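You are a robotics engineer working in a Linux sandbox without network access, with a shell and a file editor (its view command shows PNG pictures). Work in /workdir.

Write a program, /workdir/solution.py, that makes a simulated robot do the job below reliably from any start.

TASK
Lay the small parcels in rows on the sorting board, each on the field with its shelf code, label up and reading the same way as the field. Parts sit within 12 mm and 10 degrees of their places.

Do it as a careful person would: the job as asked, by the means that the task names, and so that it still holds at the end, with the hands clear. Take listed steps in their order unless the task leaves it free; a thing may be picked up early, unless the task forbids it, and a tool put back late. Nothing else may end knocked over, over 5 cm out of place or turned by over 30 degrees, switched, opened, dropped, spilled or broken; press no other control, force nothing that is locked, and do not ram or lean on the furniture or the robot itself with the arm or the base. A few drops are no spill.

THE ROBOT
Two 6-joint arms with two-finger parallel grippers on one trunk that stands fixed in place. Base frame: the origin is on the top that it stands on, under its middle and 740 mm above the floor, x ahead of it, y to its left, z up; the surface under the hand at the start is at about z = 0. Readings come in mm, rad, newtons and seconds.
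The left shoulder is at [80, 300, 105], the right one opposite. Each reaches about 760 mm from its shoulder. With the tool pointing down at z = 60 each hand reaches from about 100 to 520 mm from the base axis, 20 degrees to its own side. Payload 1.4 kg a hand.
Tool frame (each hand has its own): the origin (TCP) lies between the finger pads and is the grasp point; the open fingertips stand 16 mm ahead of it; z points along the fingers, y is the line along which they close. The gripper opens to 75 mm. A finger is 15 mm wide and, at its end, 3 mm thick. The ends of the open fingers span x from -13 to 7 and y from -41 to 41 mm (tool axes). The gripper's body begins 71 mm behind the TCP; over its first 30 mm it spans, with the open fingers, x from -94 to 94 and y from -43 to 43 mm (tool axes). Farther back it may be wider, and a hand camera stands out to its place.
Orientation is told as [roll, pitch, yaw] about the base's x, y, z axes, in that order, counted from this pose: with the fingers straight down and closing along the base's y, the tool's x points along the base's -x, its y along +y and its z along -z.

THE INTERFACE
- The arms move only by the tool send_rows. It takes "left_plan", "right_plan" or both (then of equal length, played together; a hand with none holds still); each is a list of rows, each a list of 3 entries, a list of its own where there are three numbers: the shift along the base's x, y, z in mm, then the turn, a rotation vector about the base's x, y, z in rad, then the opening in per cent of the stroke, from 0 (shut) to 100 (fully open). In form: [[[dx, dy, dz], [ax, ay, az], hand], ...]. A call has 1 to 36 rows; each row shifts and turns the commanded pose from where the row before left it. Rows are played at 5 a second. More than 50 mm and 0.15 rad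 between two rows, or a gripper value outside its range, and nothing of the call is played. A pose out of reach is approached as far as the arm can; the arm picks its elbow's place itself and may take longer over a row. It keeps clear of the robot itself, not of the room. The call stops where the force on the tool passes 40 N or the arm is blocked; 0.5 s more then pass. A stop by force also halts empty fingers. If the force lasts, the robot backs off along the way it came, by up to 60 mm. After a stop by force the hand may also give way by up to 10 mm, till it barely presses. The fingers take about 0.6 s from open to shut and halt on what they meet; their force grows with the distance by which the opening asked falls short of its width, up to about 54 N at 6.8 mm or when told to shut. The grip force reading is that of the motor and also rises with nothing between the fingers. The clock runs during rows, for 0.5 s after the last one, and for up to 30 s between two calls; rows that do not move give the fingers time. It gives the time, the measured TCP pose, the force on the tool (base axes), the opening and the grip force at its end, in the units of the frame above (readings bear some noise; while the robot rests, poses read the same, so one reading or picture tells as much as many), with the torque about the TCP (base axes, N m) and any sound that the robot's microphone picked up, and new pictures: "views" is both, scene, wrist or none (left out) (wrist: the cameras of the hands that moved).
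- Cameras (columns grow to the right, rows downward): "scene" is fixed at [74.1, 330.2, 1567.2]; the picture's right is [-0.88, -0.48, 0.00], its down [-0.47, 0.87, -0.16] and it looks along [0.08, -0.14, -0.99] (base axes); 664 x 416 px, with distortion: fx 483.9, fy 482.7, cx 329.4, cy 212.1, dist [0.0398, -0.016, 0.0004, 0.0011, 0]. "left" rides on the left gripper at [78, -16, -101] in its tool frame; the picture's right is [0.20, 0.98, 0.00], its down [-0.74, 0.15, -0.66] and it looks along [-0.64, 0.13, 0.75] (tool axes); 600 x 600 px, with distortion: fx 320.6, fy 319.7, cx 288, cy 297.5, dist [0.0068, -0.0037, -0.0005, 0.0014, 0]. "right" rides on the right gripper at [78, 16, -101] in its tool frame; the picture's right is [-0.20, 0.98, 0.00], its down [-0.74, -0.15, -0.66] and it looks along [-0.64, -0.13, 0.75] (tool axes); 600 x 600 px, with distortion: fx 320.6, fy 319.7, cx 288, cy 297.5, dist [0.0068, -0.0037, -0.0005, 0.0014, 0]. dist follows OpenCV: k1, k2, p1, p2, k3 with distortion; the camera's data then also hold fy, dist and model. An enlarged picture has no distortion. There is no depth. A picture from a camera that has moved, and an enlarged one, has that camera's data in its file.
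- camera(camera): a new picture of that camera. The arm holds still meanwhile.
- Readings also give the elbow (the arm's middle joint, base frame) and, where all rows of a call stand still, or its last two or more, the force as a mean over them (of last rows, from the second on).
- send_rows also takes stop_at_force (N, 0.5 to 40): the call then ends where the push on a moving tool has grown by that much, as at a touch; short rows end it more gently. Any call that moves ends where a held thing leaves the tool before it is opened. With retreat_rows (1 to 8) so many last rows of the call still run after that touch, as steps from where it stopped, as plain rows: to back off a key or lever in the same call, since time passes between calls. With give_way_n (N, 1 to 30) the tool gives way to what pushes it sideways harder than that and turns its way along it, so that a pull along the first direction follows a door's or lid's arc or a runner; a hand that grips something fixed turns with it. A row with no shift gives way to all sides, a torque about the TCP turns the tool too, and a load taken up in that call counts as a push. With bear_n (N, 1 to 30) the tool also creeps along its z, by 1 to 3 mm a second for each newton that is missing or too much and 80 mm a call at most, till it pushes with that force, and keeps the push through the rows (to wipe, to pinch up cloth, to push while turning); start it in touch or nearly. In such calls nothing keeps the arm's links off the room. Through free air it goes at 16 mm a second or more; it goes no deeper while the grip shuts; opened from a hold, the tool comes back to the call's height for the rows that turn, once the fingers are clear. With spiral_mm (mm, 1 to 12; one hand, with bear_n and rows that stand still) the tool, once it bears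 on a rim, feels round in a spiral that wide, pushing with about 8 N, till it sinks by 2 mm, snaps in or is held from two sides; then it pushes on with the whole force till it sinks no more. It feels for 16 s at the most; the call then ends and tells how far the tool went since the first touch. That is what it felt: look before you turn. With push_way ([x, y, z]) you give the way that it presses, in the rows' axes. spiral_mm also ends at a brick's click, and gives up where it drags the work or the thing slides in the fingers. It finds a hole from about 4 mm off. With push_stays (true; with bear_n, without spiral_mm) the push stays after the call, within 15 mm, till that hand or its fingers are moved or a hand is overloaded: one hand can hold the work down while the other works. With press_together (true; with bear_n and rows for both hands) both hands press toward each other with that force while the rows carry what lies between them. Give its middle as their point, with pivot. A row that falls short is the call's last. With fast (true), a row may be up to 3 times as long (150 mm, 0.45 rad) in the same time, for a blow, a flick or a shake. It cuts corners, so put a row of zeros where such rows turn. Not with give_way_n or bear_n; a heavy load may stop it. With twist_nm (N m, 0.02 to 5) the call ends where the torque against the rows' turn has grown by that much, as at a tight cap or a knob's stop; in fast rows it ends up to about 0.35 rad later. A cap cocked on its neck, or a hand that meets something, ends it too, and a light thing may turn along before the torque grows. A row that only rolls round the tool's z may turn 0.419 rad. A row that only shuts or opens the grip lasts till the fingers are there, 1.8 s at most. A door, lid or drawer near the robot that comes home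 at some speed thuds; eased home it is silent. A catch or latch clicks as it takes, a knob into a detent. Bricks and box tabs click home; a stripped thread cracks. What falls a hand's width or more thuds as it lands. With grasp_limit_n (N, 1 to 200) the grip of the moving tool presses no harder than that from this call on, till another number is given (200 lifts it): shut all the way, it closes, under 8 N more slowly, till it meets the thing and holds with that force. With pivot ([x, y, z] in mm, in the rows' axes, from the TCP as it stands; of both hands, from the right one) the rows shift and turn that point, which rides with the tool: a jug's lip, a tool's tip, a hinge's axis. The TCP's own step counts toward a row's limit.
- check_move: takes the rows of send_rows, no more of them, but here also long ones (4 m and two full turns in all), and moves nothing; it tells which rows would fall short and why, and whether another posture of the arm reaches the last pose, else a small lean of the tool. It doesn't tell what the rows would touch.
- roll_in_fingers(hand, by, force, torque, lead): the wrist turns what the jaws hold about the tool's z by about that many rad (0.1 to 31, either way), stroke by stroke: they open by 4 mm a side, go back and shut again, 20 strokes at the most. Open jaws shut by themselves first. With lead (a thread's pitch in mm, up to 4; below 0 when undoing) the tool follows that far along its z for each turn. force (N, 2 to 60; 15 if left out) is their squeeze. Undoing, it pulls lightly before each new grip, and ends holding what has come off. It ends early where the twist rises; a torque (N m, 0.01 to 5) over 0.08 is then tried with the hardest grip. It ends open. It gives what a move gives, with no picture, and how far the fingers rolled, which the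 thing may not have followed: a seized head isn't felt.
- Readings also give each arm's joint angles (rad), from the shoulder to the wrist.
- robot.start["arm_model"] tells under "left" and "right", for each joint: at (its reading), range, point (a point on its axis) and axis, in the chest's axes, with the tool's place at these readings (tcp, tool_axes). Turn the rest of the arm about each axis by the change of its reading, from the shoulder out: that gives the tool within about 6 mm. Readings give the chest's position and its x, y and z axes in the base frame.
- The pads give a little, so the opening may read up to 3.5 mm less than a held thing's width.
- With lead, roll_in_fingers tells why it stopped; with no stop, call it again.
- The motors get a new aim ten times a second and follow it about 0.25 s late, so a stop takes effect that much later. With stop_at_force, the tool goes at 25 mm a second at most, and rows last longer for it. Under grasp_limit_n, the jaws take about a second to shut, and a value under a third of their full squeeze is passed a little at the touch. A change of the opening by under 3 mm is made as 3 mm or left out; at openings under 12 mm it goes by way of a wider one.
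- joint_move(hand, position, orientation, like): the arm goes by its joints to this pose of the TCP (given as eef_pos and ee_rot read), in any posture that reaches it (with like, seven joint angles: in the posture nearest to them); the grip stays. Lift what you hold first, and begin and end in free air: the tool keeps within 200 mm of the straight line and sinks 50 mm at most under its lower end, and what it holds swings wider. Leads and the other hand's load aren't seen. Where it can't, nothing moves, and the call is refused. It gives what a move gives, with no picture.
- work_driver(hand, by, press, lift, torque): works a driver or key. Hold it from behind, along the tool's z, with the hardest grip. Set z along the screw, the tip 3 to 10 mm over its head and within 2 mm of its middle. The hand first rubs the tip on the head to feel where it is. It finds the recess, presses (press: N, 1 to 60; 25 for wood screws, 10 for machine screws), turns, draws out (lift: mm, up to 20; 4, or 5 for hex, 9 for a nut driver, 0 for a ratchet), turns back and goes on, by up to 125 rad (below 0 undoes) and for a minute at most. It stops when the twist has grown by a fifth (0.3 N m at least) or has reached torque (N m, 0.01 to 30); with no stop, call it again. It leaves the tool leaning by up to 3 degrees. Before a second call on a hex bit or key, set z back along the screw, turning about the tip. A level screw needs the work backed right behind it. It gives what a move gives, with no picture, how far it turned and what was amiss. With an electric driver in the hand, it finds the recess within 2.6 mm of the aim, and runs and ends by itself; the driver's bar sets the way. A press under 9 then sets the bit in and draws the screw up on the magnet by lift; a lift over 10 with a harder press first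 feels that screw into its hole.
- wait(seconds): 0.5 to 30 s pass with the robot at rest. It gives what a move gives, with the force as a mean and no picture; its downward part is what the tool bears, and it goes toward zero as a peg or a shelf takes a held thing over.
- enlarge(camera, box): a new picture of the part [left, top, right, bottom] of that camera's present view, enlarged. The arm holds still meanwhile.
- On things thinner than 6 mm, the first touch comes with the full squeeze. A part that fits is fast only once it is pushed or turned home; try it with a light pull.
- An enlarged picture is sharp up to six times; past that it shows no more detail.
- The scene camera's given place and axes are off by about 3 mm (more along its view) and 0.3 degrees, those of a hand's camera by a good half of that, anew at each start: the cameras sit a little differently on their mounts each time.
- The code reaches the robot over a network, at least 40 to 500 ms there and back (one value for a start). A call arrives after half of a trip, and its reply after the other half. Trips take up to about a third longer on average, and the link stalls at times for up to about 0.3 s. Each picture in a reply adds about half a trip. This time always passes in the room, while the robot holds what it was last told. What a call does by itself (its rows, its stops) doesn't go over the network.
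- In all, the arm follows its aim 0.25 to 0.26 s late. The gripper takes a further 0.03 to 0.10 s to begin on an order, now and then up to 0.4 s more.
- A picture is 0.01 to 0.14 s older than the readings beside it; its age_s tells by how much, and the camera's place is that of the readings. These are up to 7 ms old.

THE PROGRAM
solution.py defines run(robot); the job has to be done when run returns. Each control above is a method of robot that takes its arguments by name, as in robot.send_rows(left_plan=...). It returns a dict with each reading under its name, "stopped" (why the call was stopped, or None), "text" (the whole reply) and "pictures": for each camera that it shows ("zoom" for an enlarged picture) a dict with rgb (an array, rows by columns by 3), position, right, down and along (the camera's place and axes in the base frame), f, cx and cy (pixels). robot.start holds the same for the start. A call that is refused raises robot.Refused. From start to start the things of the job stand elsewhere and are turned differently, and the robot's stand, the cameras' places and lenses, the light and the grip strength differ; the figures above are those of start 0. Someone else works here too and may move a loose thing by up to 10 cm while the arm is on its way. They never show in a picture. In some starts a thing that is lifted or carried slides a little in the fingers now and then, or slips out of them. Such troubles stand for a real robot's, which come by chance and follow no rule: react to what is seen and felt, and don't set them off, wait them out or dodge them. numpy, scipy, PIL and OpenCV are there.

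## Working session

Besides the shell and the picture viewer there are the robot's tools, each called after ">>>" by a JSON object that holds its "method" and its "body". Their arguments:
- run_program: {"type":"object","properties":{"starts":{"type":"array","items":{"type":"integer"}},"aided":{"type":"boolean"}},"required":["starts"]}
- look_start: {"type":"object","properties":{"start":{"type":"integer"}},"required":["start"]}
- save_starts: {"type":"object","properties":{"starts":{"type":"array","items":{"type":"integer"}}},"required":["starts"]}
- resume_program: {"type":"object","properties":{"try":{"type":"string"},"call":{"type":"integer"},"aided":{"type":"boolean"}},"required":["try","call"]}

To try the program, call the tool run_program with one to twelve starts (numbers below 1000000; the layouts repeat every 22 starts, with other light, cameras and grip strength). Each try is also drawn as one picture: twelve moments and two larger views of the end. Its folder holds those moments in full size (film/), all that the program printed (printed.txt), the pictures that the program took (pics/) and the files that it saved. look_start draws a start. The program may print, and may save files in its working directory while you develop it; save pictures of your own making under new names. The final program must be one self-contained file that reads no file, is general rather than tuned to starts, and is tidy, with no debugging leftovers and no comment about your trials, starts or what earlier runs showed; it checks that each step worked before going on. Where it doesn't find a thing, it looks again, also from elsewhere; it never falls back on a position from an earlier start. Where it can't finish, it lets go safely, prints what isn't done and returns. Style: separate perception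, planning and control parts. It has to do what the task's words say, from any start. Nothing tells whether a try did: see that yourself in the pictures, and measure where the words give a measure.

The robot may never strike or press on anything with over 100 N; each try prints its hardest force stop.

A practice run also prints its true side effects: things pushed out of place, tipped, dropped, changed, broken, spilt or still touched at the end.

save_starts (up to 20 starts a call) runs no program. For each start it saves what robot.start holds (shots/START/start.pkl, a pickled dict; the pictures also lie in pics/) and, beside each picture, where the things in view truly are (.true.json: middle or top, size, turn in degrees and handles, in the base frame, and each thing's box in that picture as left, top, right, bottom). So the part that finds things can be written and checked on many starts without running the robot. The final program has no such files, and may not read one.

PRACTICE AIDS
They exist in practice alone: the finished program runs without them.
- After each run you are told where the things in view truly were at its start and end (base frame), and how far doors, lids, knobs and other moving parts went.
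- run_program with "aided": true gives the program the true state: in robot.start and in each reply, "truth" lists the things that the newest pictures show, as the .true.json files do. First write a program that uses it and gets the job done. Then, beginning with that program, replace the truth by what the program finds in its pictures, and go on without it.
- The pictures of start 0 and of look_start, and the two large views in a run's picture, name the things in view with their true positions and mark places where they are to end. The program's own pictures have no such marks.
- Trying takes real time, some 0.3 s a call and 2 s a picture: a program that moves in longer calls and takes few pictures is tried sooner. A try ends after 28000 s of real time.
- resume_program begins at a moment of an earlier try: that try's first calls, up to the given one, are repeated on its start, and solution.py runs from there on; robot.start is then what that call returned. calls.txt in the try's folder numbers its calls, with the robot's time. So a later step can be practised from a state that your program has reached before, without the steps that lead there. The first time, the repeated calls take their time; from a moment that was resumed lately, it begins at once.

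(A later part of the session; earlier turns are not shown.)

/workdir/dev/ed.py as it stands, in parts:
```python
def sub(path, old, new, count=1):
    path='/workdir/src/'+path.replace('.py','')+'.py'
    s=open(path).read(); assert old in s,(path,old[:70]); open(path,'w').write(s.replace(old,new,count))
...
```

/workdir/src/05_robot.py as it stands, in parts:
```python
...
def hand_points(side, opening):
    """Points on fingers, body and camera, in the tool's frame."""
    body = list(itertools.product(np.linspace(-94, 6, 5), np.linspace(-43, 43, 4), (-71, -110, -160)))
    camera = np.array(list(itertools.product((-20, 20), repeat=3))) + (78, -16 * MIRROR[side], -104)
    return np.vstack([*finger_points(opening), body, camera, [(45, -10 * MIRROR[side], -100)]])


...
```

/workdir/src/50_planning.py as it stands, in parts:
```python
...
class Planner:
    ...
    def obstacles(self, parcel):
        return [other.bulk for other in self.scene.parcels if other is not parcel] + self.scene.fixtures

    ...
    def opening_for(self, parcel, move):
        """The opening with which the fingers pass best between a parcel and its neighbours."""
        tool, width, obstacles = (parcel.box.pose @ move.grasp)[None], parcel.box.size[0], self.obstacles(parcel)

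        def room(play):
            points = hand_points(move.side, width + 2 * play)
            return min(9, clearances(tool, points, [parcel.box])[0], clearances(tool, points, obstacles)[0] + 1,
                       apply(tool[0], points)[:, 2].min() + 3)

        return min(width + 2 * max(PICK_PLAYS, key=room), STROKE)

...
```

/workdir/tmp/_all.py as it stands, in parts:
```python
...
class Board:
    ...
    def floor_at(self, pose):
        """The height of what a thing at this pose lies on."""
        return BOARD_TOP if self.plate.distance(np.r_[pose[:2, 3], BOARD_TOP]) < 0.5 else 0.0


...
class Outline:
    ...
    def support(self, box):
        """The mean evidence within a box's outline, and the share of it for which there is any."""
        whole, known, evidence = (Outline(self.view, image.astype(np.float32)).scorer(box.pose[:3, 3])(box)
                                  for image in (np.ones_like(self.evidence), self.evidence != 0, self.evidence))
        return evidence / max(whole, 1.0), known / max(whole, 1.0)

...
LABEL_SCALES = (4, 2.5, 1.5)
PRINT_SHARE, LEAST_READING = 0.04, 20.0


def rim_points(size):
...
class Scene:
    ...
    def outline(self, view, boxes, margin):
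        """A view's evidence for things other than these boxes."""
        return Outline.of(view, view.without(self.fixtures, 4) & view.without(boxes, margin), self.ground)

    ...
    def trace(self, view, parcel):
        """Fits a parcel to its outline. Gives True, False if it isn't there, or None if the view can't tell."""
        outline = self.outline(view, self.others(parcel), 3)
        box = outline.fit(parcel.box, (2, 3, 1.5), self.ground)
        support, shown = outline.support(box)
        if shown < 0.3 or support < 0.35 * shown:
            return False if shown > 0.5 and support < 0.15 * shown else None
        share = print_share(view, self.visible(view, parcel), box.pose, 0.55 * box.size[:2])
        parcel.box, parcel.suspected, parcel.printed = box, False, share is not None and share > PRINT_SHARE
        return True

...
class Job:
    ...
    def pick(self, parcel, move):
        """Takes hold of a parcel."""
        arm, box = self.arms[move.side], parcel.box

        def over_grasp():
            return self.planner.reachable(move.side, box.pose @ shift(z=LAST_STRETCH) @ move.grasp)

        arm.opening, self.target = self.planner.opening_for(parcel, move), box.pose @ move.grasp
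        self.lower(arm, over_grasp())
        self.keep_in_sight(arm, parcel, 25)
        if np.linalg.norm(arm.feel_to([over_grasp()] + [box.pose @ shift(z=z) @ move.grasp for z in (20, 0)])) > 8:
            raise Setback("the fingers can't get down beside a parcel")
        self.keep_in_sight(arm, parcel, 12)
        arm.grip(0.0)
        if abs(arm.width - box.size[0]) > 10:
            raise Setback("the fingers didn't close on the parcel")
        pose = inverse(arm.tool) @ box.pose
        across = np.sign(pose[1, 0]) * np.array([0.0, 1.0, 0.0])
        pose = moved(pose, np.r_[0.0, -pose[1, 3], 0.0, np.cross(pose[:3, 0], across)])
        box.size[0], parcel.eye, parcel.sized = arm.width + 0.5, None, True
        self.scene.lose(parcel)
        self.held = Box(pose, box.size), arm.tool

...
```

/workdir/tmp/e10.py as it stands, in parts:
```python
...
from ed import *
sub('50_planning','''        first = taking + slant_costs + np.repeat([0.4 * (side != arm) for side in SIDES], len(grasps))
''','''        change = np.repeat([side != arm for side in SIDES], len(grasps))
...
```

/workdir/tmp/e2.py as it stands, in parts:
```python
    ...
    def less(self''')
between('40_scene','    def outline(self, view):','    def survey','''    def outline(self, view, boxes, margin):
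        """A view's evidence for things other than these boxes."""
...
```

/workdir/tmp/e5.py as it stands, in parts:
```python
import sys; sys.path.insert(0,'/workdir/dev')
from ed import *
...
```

```bash
cd /workdir && cat > tmp/e1.py <<'EOF'
import sys; sys.path.insert(0,'/workdir/dev')
from ed import *
sub('40_scene','''        support, shown = outline.support(box)
        if shown < 0.3 or support < 0.35 * shown:
            return False if shown > 0.5 and support < 0.15 * shown else None
''','''        support, shown = outline.support(box)
        needed = SUPPORT_ON_BOARD if self.board.floor_at(box.pose) > 0 else SUPPORT_ON_TABLE
        if shown < 0.3 or support < needed * shown:
            return False if shown > 0.5 and support < (needed - 0.2) * shown else None
''')
sub('40_scene','''PRINT_SHARE, LEAST_READING = 0.04, 20.0
''','''PRINT_SHARE, LEAST_READING = 0.04, 20.0
SUPPORT_ON_BOARD, SUPPORT_ON_TABLE = 0.15, 0.35
''')
sub('70_job','''        if abs(arm.width - box.size[0]) > 10:
''','''        if abs(arm.width - box.size[0]) > (20 if parcel.label is None else 10):
''')
sub('50_planning','''        tool, width, obstacles = (parcel.box.pose @ move.grasp)[None], parcel.box.size[0], self.obstacles(parcel)

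        def room(play):
            points = hand_points(move.side, width + 2 * play)
            return min(9, clearances''','''        tool, width, obstacles = (parcel.box.pose @ move.grasp)[None], parcel.box.size[0], self.obstacles(parcel)
        enough = 14 if parcel.label is None else 9

        def room(play):
            points = hand_points(move.side, width + 2 * play)
            return min(enough, clearances''')
EOF
python3 tmp/e1.py && grep -n "def floor_at" -A4 src/*.py && grep -n "def opening_for" -A13 src/50_planning.py && cat src/00_geometry.py src/05_robot.py
```

```text
src/20_table.py:67:    def floor_at(self, pose):
src/20_table.py-68-        """The height of what a thing at this pose lies on."""
src/20_table.py-69-        return BOARD_TOP if self.plate.distance(np.r_[pose[:2, 3], BOARD_TOP]) < 0.5 else 0.0
src/20_table.py-70-
src/20_table.py-71-
243:    def opening_for(self, parcel, move):
244-        """The opening with which the fingers pass best between a parcel and its neighbours."""
245-        tool, width, obstacles = (parcel.box.pose @ move.grasp)[None], parcel.box.size[0], self.obstacles(parcel)
246-        enough = 14 if parcel.label is None else 9
247-
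248-        def room(play):
249-            points = hand_points(move.side, width + 2 * play)
250-            return min(enough, clearances(tool, points, [parcel.box])[0], clearances(tool, points, obstacles)[0] + 1,
251-                       apply(tool[0], points)[:, 2].min() + 3)
252-
253-        return min(width + 2 * max(PICK_PLAYS, key=room), STROKE)
254-
255-    def search_spots(self):
256-        """Places spread over the part of the table that the arms reach, first those hidden from the scene camera."""
"""Sorts small parcels onto the coded fields of a board, label up and reading like the field.

Parts: geometry, perception (pictures to places), planning (places to moves), control (moves to
rows) and the job that ties them together. Lengths are in mm, angles in rad, poses 4 x 4 matrices.
The frame of anything printed has x to the reader's right, y up the page and z out of the print.
"""
import itertools
import re
from dataclasses import dataclass, field, replace
from functools import cached_property

import cv2
import numpy as np
from scipy.optimize import linear_sum_assignment, minimize
from scipy.spatial.transform import Rotation

# ======================================================================================
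# Geometry
# ======================================================================================

SIDES = ("left", "right")
DOWN = np.diag([-1.0, 1.0, -1.0, 1.0])


def shift(x=0.0, y=0.0, z=0.0):
    pose = np.eye(4)
    pose[:3, 3] = x, y, z
    return pose


def turn(axis, angle):
    """The pose, or the poses, turned about an axis."""
    i, j = {"x": (1, 2), "y": (2, 0), "z": (0, 1)}[axis]
    pose = np.zeros(np.shape(angle) + (4, 4)) + np.eye(4)
    pose[..., i, i] = pose[..., j, j] = np.cos(angle)
    pose[..., j, i] = np.sin(angle)
    pose[..., i, j] = -pose[..., j, i]
    return pose


def level(x, y, z, yaw):
    return shift(x, y, z) @ turn("z", yaw)


def inverse(pose):
    out = np.eye(4)
    out[:3, :3] = pose[:3, :3].T
    out[:3, 3] = -pose[:3, :3].T @ pose[:3, 3]
    return out


def apply(pose, points):
    return np.asarray(points) @ pose[:3, :3].T + pose[:3, 3]


def apply_each(poses, points):
    return points @ poses[:, :3, :3].transpose(0, 2, 1) + poses[:, None, :3, 3]


def from_step(step):
    """Pose of a six-vector: a shift followed by a rotation vector."""
    pose = shift(*step[:3])
    pose[:3, :3] = Rotation.from_rotvec(step[3:]).as_matrix()
    return pose


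def to_step(pose):
    return np.r_[pose[:3, 3], Rotation.from_matrix(pose[:3, :3]).as_rotvec()]


def difference(start, goal):
    """Shift and rotation vector, both in base axes, that lead from one pose to another."""
    rotation = Rotation.from_matrix(goal[:3, :3] @ start[:3, :3].T).as_rotvec()
    return np.r_[goal[:3, 3] - start[:3, 3], rotation]


def moved(pose, step):
    out = pose.copy()
    out[:3, 3] += step[:3]
    out[:3, :3] = Rotation.from_rotvec(step[3:]).as_matrix() @ pose[:3, :3]
    return out


def gap(a, b):
    """Distance and angle between two poses."""
    step = difference(a, b)
    return np.linalg.norm(step[:3]), np.linalg.norm(step[3:])


def yaw_of(pose):
    return np.arctan2(pose[1, 0] - pose[0, 1], pose[0, 0] + pose[1, 1])


def tilt_of(pose):
    return np.arccos(np.clip(pose[2, 2], -1, 1))


def wrap(angle, period=2 * np.pi):
    return (angle + period / 2) % period - period / 2


CORNERS = np.array(list(itertools.product((-0.5, 0.5), (-0.5, 0.5), (-1.0, 0.0))))
EDGES = [(a, b) for a, b in itertools.combinations(range(8), 2) if a ^ b in (1, 2, 4)]


@dataclass(eq=False)
class Box:
    """A cuboid, given by the pose of the middle of its top and its size along that pose's axes."""
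    pose: np.ndarray
    size: np.ndarray

    def corners(self, margin=0.0):
        return apply(self.pose @ shift(z=margin), CORNERS * (self.size + 2 * margin))

    def distance(self, points):
        """Signed distance of points from the surface."""
        local = apply(inverse(self.pose), points)
        local[..., 2] += self.size[2] / 2
        excess = np.abs(local) - self.size / 2
        return np.linalg.norm(np.maximum(excess, 0), axis=-1) + np.minimum(excess.max(-1), 0)


# ======================================================================================
# Geometry: the robot
# ======================================================================================

UPPER_ARM, FOREARM, WRIST_LINK, SHOULDER_OFFSET, ELBOW_BEND = 264.1, 252.2, 73.9, 20.0, 0.2399
WRIST_TO_TOOL = shift(44.0, 0.0, 166.4)
MOUNTS = {"left": np.array([60.0, 300.0, 105.0]), "right": np.array([60.0, -300.0, 105.0])}
MIRROR = {"left": 1.0, "right": -1.0}
OTHER = {"left": "right", "right": "left"}
# Joints: swing, shoulder, elbow, wrist pitch, wrist lean and tool roll.
# Near full stretch the arm tracks badly, so plans keep the elbow bent, and rows keep it a little bent.
JOINT_LOW = np.array([-2.58, -1.53, ELBOW_BEND + 0.45, -1.53, -1.53, -2.05])
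JOINT_HIGH = np.array([2.58, 2.05, 3.05, 1.53, 1.53, 2.05])
LEAST_FOLD = 0.33
# Postures of the left arm, out of the other's way and the scene camera's; the right one mirrors them.
PARKS = (np.array([2.0, 0.15, 1.35, 1.3, 0.0, 0.0]), np.array([0.9, -0.5, 1.95, 1.3, 0.0, 0.0]))
STROKE, TIP = 75.0, 16.0
# A finger's sections: the distance from its end, its span along the tool's x and its thickness.
FINGER = np.array([(0, -13, 7, 3), (15, -25, 7, 5), (30, -37, 8, 8), (45, -49, 8, 12), (62, -62, 8, 25), (82, -78, 8, 27)], float)
# The motor that stands out from the wrist link, in that link's frame.
WRIST_MOTOR = Box(shift(x=-60, z=WRIST_LINK + 30), np.array([100.0, 60.0, 60.0]))
TRUNK = [Box(level(0, 0, 40, 0), np.array([112.0, 112.0, 40.0])), Box(level(0, 0, 700, 0), np.array([70.0, 70.0, 700.0]))]
FOOTINGS = [Box(level(*mount[:2], height, 0), np.array([*size, height])) for mount in MOUNTS.values()
            for size, height in (((76.0, 204.0), 22.0), ((80.0, 80.0), 150.0))]
# Balls, in the left tool's frame, that the robot keeps clear of the arms' feet and of the upper arms.
HAND_BALLS = np.array([(84, -19, -119, 21), (71, -18, -107, 21)] + [(x, sign * y, z, radius) for sign in (1, -1) for x, y, z, radius in (
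    (3, 40, -2, 14), (-27, 27, -32, 34), (-2, 52, -60, 21), (-50, 37, -67, 37), (-86, 68, -64, 11))], float)


def link_frames(side, joints):
    """Poses of shoulder, elbow, wrist, hand and tool."""
    swing, shoulder, elbow, pitch, lean, roll = joints.T
    frames = [shift(*MOUNTS[side]) @ turn("z", swing) @ shift(x=SHOULDER_OFFSET) @ turn("y", shoulder)]
    frames.append(frames[-1] @ shift(z=UPPER_ARM) @ turn("y", elbow - ELBOW_BEND))
    frames.append(frames[-1] @ shift(z=FOREARM) @ turn("y", pitch + ELBOW_BEND))
    frames.append(frames[-1] @ shift(z=WRIST_LINK) @ turn("y", -np.pi) @ turn("x", lean) @ turn("z", roll) @ DOWN)
    return frames + [frames[-1] @ WRIST_TO_TOOL]


def forward(side, joints):
    return link_frames(side, joints)[-1]


def joints_for(side, poses, least_fold=0.0):
    """Joint angles for one or many tool poses; where the arm is too short, it is stretched out."""
    hand = poses @ inverse(WRIST_TO_TOOL) @ DOWN
    x, y, z = np.moveaxis(hand[..., :3, 3] - MOUNTS[side], -1, 0)
    swing = np.arctan2(y, x)
    cos, sin = np.cos(swing)[..., None], np.sin(swing)[..., None]
    outward, across = cos * hand[..., 0, :3] + sin * hand[..., 1, :3], cos * hand[..., 1, :3] - sin * hand[..., 0, :3]
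    pitch = np.pi + np.arctan2(outward[..., 2], hand[..., 2, 2])
    r, z = np.hypot(x, y) - SHOULDER_OFFSET - WRIST_LINK * np.sin(pitch), z - WRIST_LINK * np.cos(pitch)
    fold = (r * r + z * z - UPPER_ARM ** 2 - FOREARM ** 2) / (2 * UPPER_ARM * FOREARM)
    fold = np.arccos(np.clip(fold, -1, np.cos(least_fold)))
    shoulder = np.arctan2(r, z) - np.arctan2(FOREARM * np.sin(fold), UPPER_ARM + FOREARM * np.cos(fold))
    elbow = fold + ELBOW_BEND
    return np.stack([swing, shoulder, elbow, pitch - shoulder - elbow, -np.arcsin(np.clip(across[..., 2], -1, 1)),
                     np.arctan2(across[..., 0], across[..., 1])], -1)


def limit_room(joints):
    return np.minimum(joints - JOINT_LOW, JOINT_HIGH - joints).min(-1)


def mirrored(side, posture):
    return posture * (MIRROR[side], 1, 1, 1, 1, 1)


def joint_room(side, joints):
    """How far each posture is from the joints' limits and from where the robot holds the arm off itself."""
    room, close = limit_room(joints), (joints[:, 2] > 1.95) | (joints[:, 0] * MIRROR[side] < -1.1)
    if close.any():
        shoulder, elbow, *_, tool = link_frames(side, joints[close])
        pole = np.linalg.norm(apply_each(elbow, np.linspace(0, (0, 0, FOREARM), 8))[..., :2], axis=-1).min(1) - 44
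        balls = apply_each(tool, HAND_BALLS[:, :3] * (1, MIRROR[side], 1))
        gaps = [Box(level(*mount[:2], 52, 0), np.array([28.0, 166.0, 200.0])).distance(balls) - 20 for mount in MOUNTS.values()]
        for frame in (shoulder, link_frames(OTHER[side], mirrored(OTHER[side], PARKS[0])[None])[0]):
            local = (balls - frame[:, None, :3, 3]) @ frame[:, :3, :3]
            local[..., 2] -= np.clip(local[..., 2], 0, UPPER_ARM)
            gaps.append(np.linalg.norm(local, axis=-1) - 41)
        clear = (np.min(gaps, 0) - HAND_BALLS[:, 3]).min(1)
        room[close] = np.minimum(room[close], (np.minimum(clear, pole) - 4) / 150)
    return room


def attainable(side, pose):
    """The pose, or one near it that the joints allow."""
    joints = joints_for(side, pose, LEAST_FOLD)
    return forward(side, np.clip(joints, JOINT_LOW * (1, 1, 0, 1, 1, 1), JOINT_HIGH))


def finger_points(opening):
    """Points on each finger, in the tool's frame."""
    finger = np.array([(x, opening / 2 + y, TIP - back) for back, low, high, thickness in FINGER
                       for x in np.linspace(low, high, 2 + int((high - low) // 22)) for y in (0.0, thickness)])
    return finger, finger * (1, -1, 1)


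def hand_points(side, opening):
    """Points on fingers, body and camera, in the tool's frame."""
    body = list(itertools.product(np.linspace(-94, 6, 5), np.linspace(-43, 43, 4), (-71, -110, -160)))
    camera = np.array(list(itertools.product((-20, 20), repeat=3))) + (78, -16 * MIRROR[side], -104)
    return np.vstack([*finger_points(opening), body, camera, [(45, -10 * MIRROR[side], -100)]])


def arm_boxes(side, joints):
    """Boxes that enclose an arm."""
    shoulder, elbow, wrist, _, tool = link_frames(side, joints)
    links = ((shoulder, UPPER_ARM), (elbow, FOREARM), (wrist, WRIST_LINK))
    return [Box(frame @ shift(z=length + 42), np.array([100.0, 96.0, length + 84])) for frame, length in links] + [
        Box(tool @ shift(z=TIP), np.array([200.0, 130.0, 200.0])), Box(wrist @ WRIST_MOTOR.pose, WRIST_MOTOR.size + 24)]


class Calibration:
    """Learns from located pictures where an arm's tool truly is for a pose that its motors read."""

    # Likely sizes of the errors: the base's pose, each joint's zero, three sags and the tool's place.
    SPREAD = np.array([6.0, 6.0, 3.0, 0.006, 0.006, 0.008] + [0.035] * 6 + [0.02] * 3 + [1.5] * 3)
    NOISE = np.array([1.2, 1.2, 1.2, 0.007, 0.007, 0.007])

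    def __init__(self, side):
        self.side, self.samples = side, []
        self.errors, self.rest = np.zeros(len(self.SPREAD)), np.zeros(6)

    @staticmethod
    def _offsets(joints, errors):
        """What the joints are off by: a fixed part, and the sag under the weight that each one bears."""
        levers = np.sin(np.cumsum(joints[..., 1:4], -1) - (0, ELBOW_BEND, 0)) * (0.9, 0.85, 0.5)
        offsets = np.broadcast_to(errors[6:12], joints.shape).copy()
        offsets[..., 1:4] += errors[12:15] * np.cumsum(levers[..., ::-1], -1)[..., ::-1]
        return offsets

    def _model(self, joints, errors):
        return from_step(errors[:6]) @ forward(self.side, joints + self._offsets(joints, errors)) @ shift(*errors[15:])

    def learn(self, read, true):
        joints = joints_for(self.side, read)
        self.samples = self.samples[-19:] + [(joints, true)]

        def misses(errors):
            return np.concatenate([difference(self._model(q, errors), pose) / self.NOISE for q, pose in self.samples])

        miss = misses(self.errors)
        slopes = np.transpose([(miss - misses(self.errors + 0.1 * step)) / 0.1 for step in np.diag(self.SPREAD)])
        scaled, trust = np.zeros(len(self.SPREAD)), np.ones(len(miss))
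        for _ in range(4):
            weighted = slopes.T * trust
            scaled = np.linalg.solve(weighted @ slopes + np.eye(len(scaled)), weighted @ miss - self.errors / self.SPREAD)
            trust = 1 / (1 + ((miss - slopes @ scaled) / 3) ** 2)
        self.errors = self.errors + scaled * self.SPREAD
        self.rest = difference(self._model(joints, self.errors), true)

    def true(self, read):
        if not self.samples:
            return read
        nearness = np.exp(-np.sum(np.square(np.divide(gap(read, self.samples[-1][1]), (200.0, 0.8)))))
        return moved(self._model(joints_for(self.side, read), self.errors), nearness * self.rest)

    def joints(self, poses):
        """About what the joints must read for one or many true poses."""
        joints = joints_for(self.side, inverse(from_step(self.errors[:6])) @ poses @ shift(*-self.errors[15:]))
        return joints - self._offsets(joints, self.errors)

    def read(self, true):
        """The pose to ask of the motors for a true pose."""
        read = forward(self.side, self.joints(true))
        return moved(read, difference(self.true(read), true))
```

```bash
cd /workdir && cat src/10_views.py src/20_table.py
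```

```text
# ======================================================================================
# Perception: views and planar alignment
# ======================================================================================

def blur(image, sigma):
    return cv2.GaussianBlur(image.astype(np.float32), (0, 0), sigma)


def masked_blur(image, weight, sigma):
    weight = weight.astype(np.float32)
    if image.ndim == 3:
        return blur(image * weight[..., None], sigma) / (blur(weight, sigma)[..., None] + 1e-6)
    return blur(image * weight, sigma) / (blur(weight, sigma) + 1e-6)


def disc(radius):
    size = 2 * int(round(radius)) + 1
    return cv2.getStructuringElement(cv2.MORPH_ELLIPSE, (size, size))


def morph(mask, operation, radius):
    return cv2.morphologyEx(mask.astype(np.uint8), operation, disc(radius)) > 0


def log_colour(rgb):
    return np.log(rgb.astype(np.float32) + 6.0)


def fill_hull(image, pixels, value):
    hull = cv2.convexHull(np.clip(pixels, -2e4, 2e4).astype(np.float32))
    cv2.fillConvexPoly(image, np.round(hull).astype(np.int32), value)


@dataclass(eq=False)
class Sheet:
    """A pixel grid laid on a plane, centred on the origin of the plane's frame."""
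    pose: np.ndarray
    shape: tuple
    pitch: float

    @classmethod
    def covering(cls, pose, width, height, pitch):
        return cls(pose, (int(round(height / pitch)), int(round(width / pitch))), pitch)

    def local(self, pixels=None):
        if pixels is None:
            pixels = np.stack(np.meshgrid(np.arange(self.shape[1]), np.arange(self.shape[0])), -1)
        pixels = np.asarray(pixels, np.float32)
        x = (pixels[..., 0] - (self.shape[1] - 1) / 2) * self.pitch
        y = ((self.shape[0] - 1) / 2 - pixels[..., 1]) * self.pitch
        return np.stack([x, y, np.zeros_like(x)], -1)

    def points(self, pixels=None):
        return apply(self.pose, self.local(pixels))

    def pixels(self, points):
        local = apply(inverse(self.pose), points) / self.pitch
        return np.stack([local[..., 0] + (self.shape[1] - 1) / 2,
                         (self.shape[0] - 1) / 2 - local[..., 1]], -1)

    def sample(self, image, points):
        where = self.pixels(points).astype(np.float32)
        return cv2.remap(image, where[..., 0], where[..., 1], cv2.INTER_LINEAR)

    def frame_of(self, rectangle):
        """Pose and size of an OpenCV rotated rectangle, with y along its longer side."""
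        centre, size, angle = rectangle
        yaw = -np.radians(angle) + (np.pi / 2 if size[0] > size[1] else 0.0)
        return self.pose @ level(*self.local(centre), yaw), np.sort(size) * self.pitch


class View:
    """A picture without lens distortion, with its camera's pose and a mask of the usable pixels."""

    def __init__(self, rgb, pose, matrix, usable=None):
        self.rgb, self.pose, self.matrix = rgb, pose, matrix
        self.usable = np.ones(rgb.shape[:2], np.uint8) if usable is None else usable

    @classmethod
    def of(cls, picture):
        left, _, right = np.linalg.svd(np.array([picture["right"], picture["down"], picture["along"]]).T)
        pose = shift(*picture["position"])
        pose[:3, :3] = left @ right
        matrix = np.array([[picture["f"], 0, picture["cx"]],
                           [0, picture.get("fy", picture["f"]), picture["cy"]], [0, 0, 1]], float)
        rgb = np.ascontiguousarray(picture["rgb"])
        usable = np.zeros(rgb.shape[:2], np.uint8)
        usable[2:-2, 2:-2] = 1
        if picture.get("dist") is not None:
            lens = np.array(picture["dist"], float)
            rgb, usable = cv2.undistort(rgb, matrix, lens), cv2.undistort(usable, matrix, lens)
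        return cls(rgb, pose, matrix, usable)

    @classmethod
    def from_hand(cls, picture, read, tool, opening):
        """A hand camera's view, moved with the tool from its read pose to a better one, less the gripper."""
        view = cls.of(picture)
        view.pose = tool @ inverse(read) @ view.pose
        view.usable[int(view.project(apply(tool, (10, 0, -66)))[1]):] = 0
        for finger in finger_points(opening):
            fill_hull(view.usable, view.project(apply(tool, finger)), 0)
        view.usable = cv2.erode(view.usable, disc(6))
        return view

    @property
    def eye(self):
        return self.pose[:3, 3]

    @cached_property
    def shade(self):
        return log_colour(blur(self.rgb[..., :2].mean(-1), 0.8))

    def project(self, points):
        rays = apply(inverse(self.pose), points) @ self.matrix.T
        return rays[..., :2] / np.maximum(rays[..., 2:], 1.0)

    def on_plane(self, pixels, height):
        """The points at that height which show at these pixels."""
        pixels = np.asarray(pixels, float)
        rays = np.concatenate([pixels, np.ones_like(pixels[..., :1])], -1)
        rays = rays @ np.linalg.inv(self.matrix).T @ self.pose[:3, :3].T
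        return self.eye + rays * (height - self.eye[2]) / np.minimum(rays[..., 2:], -1e-3)

    def sample(self, points, image=None, usable=None):
        where = np.clip(self.project(points), -10, 2e4).astype(np.float32)
        image = self.rgb if image is None else image
        usable = self.usable if usable is None else usable
        return (cv2.remap(image, where[..., 0], where[..., 1], cv2.INTER_LINEAR, borderMode=cv2.BORDER_REPLICATE),
                cv2.remap(usable, where[..., 0], where[..., 1], cv2.INTER_NEAREST) > 0)

    def share(self, pose, size):
        """How much of a rectangle in a frame's plane shows."""
        return self.sample(Sheet.covering(pose, *size, 1.5).points())[1].mean()

    def coarseness(self, pose, points):
        """Most mm a pixel with which points of a frame's plane, given in that frame, are seen."""
        eye = apply(inverse(pose), self.eye)
        depth = apply(inverse(self.pose) @ pose, points)[..., 2]
        slant = np.linalg.norm(points - eye, axis=-1) / max(eye[2], 1e-3)
        return np.where(depth > 0, depth * slant / self.matrix[0, 0], np.inf)

    def without(self, boxes, margin):
        """The usable mask, less what these boxes cover."""
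        usable = self.usable.copy()
        for box in boxes:
            corners = box.corners(margin)
            depth = apply(inverse(self.pose), corners)[:, 2] - 20
            cuts = [(corners[b] * depth[a] - corners[a] * depth[b]) / (depth[a] - depth[b])
                    for a, b in EDGES if depth[a] * depth[b] < 0]
            if depth.max() > 0:
                fill_hull(usable, self.project(np.vstack([corners[depth > 0], *cuts])), 0)
        return usable


def overhead_view(overview, tiles, sheet):
    """Joins enlarged tiles of one camera to a single view straight down whose pixels are the sheet's."""
    points = sheet.points().astype(np.float32)
    coarse, seen = overview.sample(points)
    rgb, sharp = coarse.copy(), np.zeros(sheet.shape, np.uint8)
    for tile in tiles:
        height, width = tile.rgb.shape[:2]
        outline = sheet.pixels(tile.on_plane([[0, 0], [width, 0], [0, height], [width, height]], 0.0))
        low = np.maximum(outline.min(0), 0).astype(int)
        high = np.minimum(outline.max(0), sheet.shape[::-1]).astype(int)
        if np.any(high - low < 8):
            continue
        window = np.s_[low[1]:high[1], low[0]:high[0]]
        fine, inside = tile.sample(points[window])
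        both = inside & seen[window]
        if both.any():
            gain = coarse[window][both].mean(0) / np.maximum(fine[both].mean(0), 1.0)
            rgb[window][inside] = np.clip(fine[inside] * gain, 0, 255)
            sharp[window][inside] = 1
    pose = sheet.pose @ turn("x", np.pi)
    pose[:3, 3] = overview.eye
    focal, (cx, cy) = overview.eye[2] / sheet.pitch, sheet.pixels(overview.eye)
    return View(rgb, pose, np.array([[focal, 0, cx], [0, focal, cy], [0, 0, 1]]), sharp)


def tile_boxes(view, points, pitch):
    """Boxes to enlarge so that the points are seen at about this many mm a pixel."""
    height, width = view.rgb.shape[:2]
    pixels = view.project(points)
    pixels = pixels[np.all((pixels >= 0) & (pixels < (width, height)), 1)]
    size = np.array([width, height]) / np.clip(view.eye[2] / view.matrix[0, 0] / pitch, 1.0, 6.0)
    boxes = []

    def spans(values, length):
        count = int(np.ptp(values) // (length - 6)) + 1
        edges = np.linspace(values.min(), values.max(), count + 1)
        return zip(edges[:-1], edges[1:])

    for top, bottom in spans(pixels[:, 1], size[1]) if len(pixels) else ():
        band = pixels[(pixels[:, 1] >= top - 3) & (pixels[:, 1] <= bottom + 3), 0]
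        for left, right in spans(band, size[0]) if len(band) else ():
            corner = np.clip((np.array([left + right, top + bottom]) - size) / 2, 0, (width, height) - size)
            boxes.append([float(v) for v in (*corner, *(corner + size))])
    return boxes


def contrast(image, mask, sigma):
    """Detail of about the given scale, freed from shading and exposure."""
    detail = masked_blur(image, mask, sigma) - masked_blur(image, mask, 3.5 * sigma)
    return detail / np.sqrt(masked_blur(detail * detail, mask, 5 * sigma) + 0.02 ** 2) * mask


@dataclass(eq=False)
class Fit:
    """Where a pattern was found, how much of it agreed, the area in view and the doubt left in the pose."""
    pose: np.ndarray
    agreement: float = 0.0
    area: float = 0.0
    doubt: np.ndarray = None


@dataclass(eq=False)
class Pattern:
    """Log brightness of a nearly flat surface on a grid centred on its own frame."""
    shade: np.ndarray
    mask: np.ndarray
    pitch: float
    relief: object = 0.0

    @cached_property
    def points(self):
        points = Sheet(None, self.shade.shape, self.pitch).local()
        points[..., 2] = self.relief
        return points

    @property
    def area(self):
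        return self.mask.sum() * self.pitch ** 2

    def search(self, view, usable, pose, reach):
        """The pose, shifted in its plane by up to the reach, at which the view is most like the pattern."""
        margin = int(reach / self.pitch)
        sheet = Sheet(pose, tuple(n + 2 * margin for n in self.shade.shape), self.pitch)
        seen, mask = view.sample(sheet.points(), view.shade, usable)
        mask &= view.coarseness(pose, sheet.local()) < 3 * self.pitch
        likeness = cv2.matchTemplate(contrast(seen, mask, 3), contrast(self.shade, self.mask, 3), cv2.TM_CCORR)
        row, column = np.unravel_index(likeness.argmax(), likeness.shape)
        return pose @ shift((column - margin) * self.pitch, (margin - row) * self.pitch) if likeness.any() else pose

    def fit(self, view, usable, pose, spread, scales):
        """Moves the pose, whose six parts are known to the given spread, until the view shows the pattern there."""
        prior, stiffness = pose, np.diag(1.0 / np.square(spread))
        sharp = self.mask & (view.coarseness(pose, self.points) < 2.2 * self.pitch)
        for sigma in scales:
            for _ in range(6):
                seen, mask = view.sample(apply(pose, self.points), view.shade, usable)
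                mask &= sharp
                if mask.sum() < 400:
                    return Fit(prior)
                information, pull, agreement = self._equations(
                    contrast(self.shade, mask, sigma), contrast(seen, mask, sigma), mask, sigma,
                    apply(inverse(pose), view.eye))
                step = np.linalg.solve(information + stiffness, pull + stiffness @ to_step(inverse(pose) @ prior))
                pose = pose @ from_step(step)
                if np.abs(step * [1, 1, 1, 100, 100, 100]).max() < 0.06 * sigma * self.pitch:
                    break
        doubt = np.sqrt(np.diag(np.linalg.inv(information + stiffness)))
        return Fit(pose, agreement, mask.sum() * self.pitch ** 2, doubt)

    def _equations(self, model, seen, mask, sigma, eye):
        window = 4 * sigma
        energy = blur(model * model + seen * seen, window) / 2 + 0.02
        likeness = blur(model * seen, window) / energy
        inner = morph(mask, cv2.MORPH_ERODE, max(1.0, sigma))
        strength = (model * model)[inner]
        agreement = float((strength * np.clip(likeness[inner], 0, 1)).sum() / (strength.sum() + 1e-6))
        rows, columns = np.gradient((model + seen) / 2, self.pitch)
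        weight = (np.clip(likeness + 0.15, 0, 1) ** 3 * inner)[::2, ::2]
        used = weight > 0.01
        gx, gy, error, points = (a[::2, ::2][used] for a in (columns, -rows, model - seen, self.points))
        gz = (gx * (points[:, 0] - eye[0]) + gy * (points[:, 1] - eye[1])) / eye[2]
        slope = np.stack([gx, gy, gz], 1)
        jacobian = np.hstack([slope, np.cross(points, slope)])
        weighted = jacobian * (weight[used] / (2.0 * sigma * sigma))[:, None]
        return weighted.T @ jacobian, weighted.T @ error, agreement


# ======================================================================================
# Perception: cloth and board
# ======================================================================================

TABLE_FRAME = level(260.0, 0.0, 0.0, np.pi / 2)
SURVEY_SHEET = Sheet.covering(TABLE_FRAME, 1860, 720, 0.75)
MAP_SHEET = Sheet.covering(TABLE_FRAME, 1860, 720, 1.5)
WORK_AREA = Sheet.covering(TABLE_FRAME, 1800, 560, 5.0).points().reshape(-1, 3)
BOARD_TOP = 5.0
RAIL_SIZE = (14.0, 22.0)


def cloth_mask(colour, seen, pitch):
    """Where the cloth's green checks lie. The palest things in view tell the picture's colour cast."""
    paleness = colour.min(-1)
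    colour = colour - np.median(colour[seen & (paleness >= np.percentile(paleness[seen], 88))], 0)
    green = blur(colour[..., 1] - np.maximum(colour[..., 0], colour[..., 2] - 0.1), 2.0 / pitch)
    return morph(green > 0.45 * np.percentile(green[seen], 88), cv2.MORPH_OPEN, 5 / pitch)


def repeat_pattern(colour, weight):
    """Continues a cloth's repeating pattern over the whole image from the pixels with weight."""
    green = (colour[..., 1] - colour[..., 0])[::2, ::2]
    green = (green - masked_blur(green, weight[::2, ::2], 20)) * weight[::2, ::2]
    spectrum = np.abs(np.fft.fft2(green, (1024, 2048)))
    waves = np.stack(np.meshgrid(np.fft.fftfreq(1024), np.fft.fftfreq(2048), indexing="ij"), -1)
    spectrum[np.linalg.norm(waves, axis=-1) < 0.015] = 0
    grid = np.stack(np.meshgrid(*map(np.arange, colour.shape[:2]), indexing="ij"), -1) / 2.0
    u, v = (grid / grid.max((0, 1)) * 2 - 1).transpose(2, 0, 1)
    terms = np.stack([np.ones_like(u), u, v, u * u, u * v, v * v], -1).astype(np.float32)
    bins, cell = 48, 0
    for _ in range(2):
        wave = waves[np.unravel_index(spectrum.argmax(), spectrum.shape)]
        spectrum[np.abs(waves @ wave) > 0.5 * np.linalg.norm(waves, axis=-1) * np.linalg.norm(wave)] = 0
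        phase = 2 * np.pi * grid @ wave
        for _ in range(3):
            beat = green * np.exp(-1j * phase[::2, ::2])
            beat = (blur(beat.real, 22) + 1j * blur(beat.imag, 22))[::5, ::5].ravel()
            trust = np.abs(beat) ** 3
            mean = np.angle((beat * trust).sum())
            rest = np.angle(beat * np.exp(-1j * mean))
            design = terms[::10, ::10].reshape(-1, 6) * trust[:, None]
            phase = phase + mean + terms @ np.linalg.lstsq(design, rest * trust, rcond=None)[0]
        cell = cell * bins + np.floor(phase / (2 * np.pi) * bins).astype(int) % bins
    trust = weight.astype(np.float32)
    for _ in range(4):
        total = np.bincount(cell.ravel(), trust.ravel(), bins * bins) + 1e-6
        tile = np.stack([np.bincount(cell.ravel(), (colour[..., c] * trust).ravel(), bins * bins) / total
                         for c in range(3)], -1)
        model = tile[cell].astype(np.float32)
        trust = weight / (1 + (np.linalg.norm(hue(colour) - hue(model), axis=-1) / 0.08) ** 4)
    return model


def hue(colour):
    """Two colour axes that shade doesn't change: greenness, and blueness apart from it."""
    green = colour[..., 1] - colour[..., 0]
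    return np.stack([green, 2.0 * (colour[..., 2] - colour[..., 0] - 0.7 * green)], -1)


@dataclass(eq=False)
class Board:
    plate: Box
    rail: Box
    fields: dict

    def floor_at(self, pose):
        """The height of what a thing at this pose lies on."""
        return BOARD_TOP if self.plate.distance(np.r_[pose[:2, 3], BOARD_TOP]) < 0.5 else 0.0


def find_fields(view):
    """Poses and sizes of the outlined, empty fields."""
    sheet = Sheet(shift(z=BOARD_TOP) @ SURVEY_SHEET.pose, SURVEY_SHEET.shape, SURVEY_SHEET.pitch)
    rgb, seen = view.sample(sheet.points().astype(np.float32))
    colour = log_colour(blur(rgb, 0.6))
    line = cv2.morphologyEx(colour[..., 0], cv2.MORPH_BLACKHAT, disc(4)) > 0.11
    pale = ~morph(line, cv2.MORPH_DILATE, 1) & seen
    found = []
    for contour in cv2.findContours(pale.astype(np.uint8), cv2.RETR_LIST, cv2.CHAIN_APPROX_SIMPLE)[0]:
        rectangle = cv2.minAreaRect(contour)
        pose, size = sheet.frame_of(rectangle)
        if 55 < size[0] < 100 and 100 < size[1] < 150 and cv2.contourArea(contour) > 0.94 * np.prod(rectangle[1]):
            found.append((pose, size + 3.0))
    if found:
        usual = np.median([size for _, size in found], 0)
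        found = [(pose, size) for pose, size in found if np.abs(size - usual).max() < 3]
    return found


def find_board(view):
    """The board with the pose of each field under its code, or None unless every field reads."""
    found = find_fields(view)
    if len(found) < 4:
        return None
    centres = np.array([pose[:3, 3] for pose, _ in found])
    size = np.median([size for _, size in found], 0)
    yaw = np.angle(sum(np.exp(2j * yaw_of(pose)) for pose, _ in found)) / 2
    best, best_score = None, 0.0
    for heading in (yaw, yaw + np.pi):
        local = apply(turn("z", -heading), centres)[:, :2]
        index = np.zeros_like(local)
        for axis in range(2):
            apart = np.abs(local[:, None, axis] - local[None, :, axis])
            near = apart[(apart > 0.9 * size[axis]) & (apart < 1.6 * size[axis])]
            if len(near):
                index[:, axis] = np.round((local[:, axis] - local[:, axis].min()) / np.median(near))
        lattice = np.linalg.lstsq(np.c_[index, np.ones(len(index))], centres, rcond=None)[0]
        heading = np.arctan2(lattice[0, 1], lattice[0, 0])
        columns, rows = index.max(0).astype(int) + 1
        fields, score = {}, 0.0
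        for row in range(rows):
            poses = [level(*(np.array([column, row, 1]) @ lattice), heading) for column in range(columns)]
            codes, merit = read_row(view, [pose @ shift(y=-size[1] / 2 - 13) for pose in poses])
            fields.update(zip(codes, poses))
            score += merit
        if len(fields) == rows * columns and score > best_score:
            span = np.linalg.norm(lattice[:2], axis=1) * (columns - 1, rows - 1) + size + (20, 35)
            middle = level(*(np.array([(columns - 1) / 2, (rows - 1) / 2, 1]) @ lattice), heading) @ shift(y=-9)
            rail = middle @ shift(y=span[1] / 2 + RAIL_SIZE[0] / 2 - 2, z=RAIL_SIZE[1] - BOARD_TOP)
            best = Board(Box(middle, np.r_[span, BOARD_TOP]), Box(rail, np.r_[span[0], RAIL_SIZE]), fields)
            best_score = score
    return best


class Ground:
    """How the bare table and the empty board look from above; the hand cameras are located on it."""

    def __init__(self, view, board, hidden):
        self.board, sheet = board, MAP_SHEET
        points = sheet.points().astype(np.float32)
        on_board = board.plate.distance(points) < 0.5
        points[on_board, 2] = BOARD_TOP
        rgb, seen = view.sample(points, blur(view.rgb, 0.8), view.without(hidden + [board.rail], 6))
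        colour = log_colour(rgb)
        cloth = morph(cloth_mask(colour, seen, sheet.pitch), cv2.MORPH_CLOSE, 14) & seen & ~on_board
        model = repeat_pattern(colour, cloth)
        green, checks = (contrast(hue(c)[..., 0], seen & ~on_board, 4) for c in (colour, model))
        alike = (blur(green * checks, 10) > 0.5) & cloth
        self.table = self._extent(morph(alike, cv2.MORPH_OPEN, 8) | on_board, hue(colour)[..., 0] - hue(model)[..., 0])
        bare = seen & ~on_board & (np.linalg.norm(hue(colour) - hue(model), axis=-1) < 0.2) & alike
        model += masked_blur(colour - model, bare, 40)
        self.colour = np.where(on_board[..., None], colour, model)
        self.height = points[..., 2].copy()
        self.known = (self.table.distance(sheet.points()) < 0.01) & (seen | ~on_board)
        self.known &= board.rail.distance(sheet.points() + (0, 0, 1)) > 3

    @staticmethod
    def _extent(mask, excess_green):
        mask = morph(mask, cv2.MORPH_DILATE, 8) & (np.abs(blur(excess_green, 1)) < 0.15) | mask
        pose, size = MAP_SHEET.frame_of(cv2.minAreaRect(np.argwhere(morph(mask, cv2.MORPH_OPEN, 6))[:, ::-1]))
        return Box(pose, np.r_[size, 40.0])

    def pattern(self, centre, radius=220):
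        """The part of the map around a point, and its pose."""
        reach = int(radius / MAP_SHEET.pitch)
        middle = np.clip(MAP_SHEET.pixels(centre)[::-1], 0, np.array(MAP_SHEET.shape) - 1).astype(int)
        rows, columns = (np.arange(max(m - reach, 0), min(m + reach, n)) for m, n in zip(middle, MAP_SHEET.shape))
        window = np.ix_(rows, columns)
        pattern = Pattern(self.colour[window][..., :2].mean(-1), self.known[window], MAP_SHEET.pitch, self.height[window])
        return pattern, MAP_SHEET.pose @ shift(*MAP_SHEET.local((columns.mean(), rows.mean())))

    def locate(self, view, usable, reach):
        """The correction to a hand camera's pose, within a reach, that makes its view agree with the map, or None."""
        ahead = view.pose[:2, 2] / max(np.linalg.norm(view.pose[:2, 2]), 0.5)
        pattern, pose = self.pattern(np.r_[view.eye[:2] + 110 * ahead, 0.0])
        for yaw in (None, 0.0, -0.08, 0.08):
            start = pose if yaw is None else pattern.search(view, usable, pose @ turn("z", yaw), reach)
            fit = pattern.fit(view, usable, start, (20, 20, 10, 0.08, 0.08, 0.08), (5, 3, 1.5))
            distance, angle = gap(pose, fit.pose)
            if fit.doubt is None:
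                break
            if fit.agreement > 0.66 and np.all(fit.doubt < (1, 1, 1.5, 0.015, 0.015, 0.01)) and distance < reach and angle < 0.1 + reach / 400:
                return pose @ inverse(fit.pose)
        return None
```

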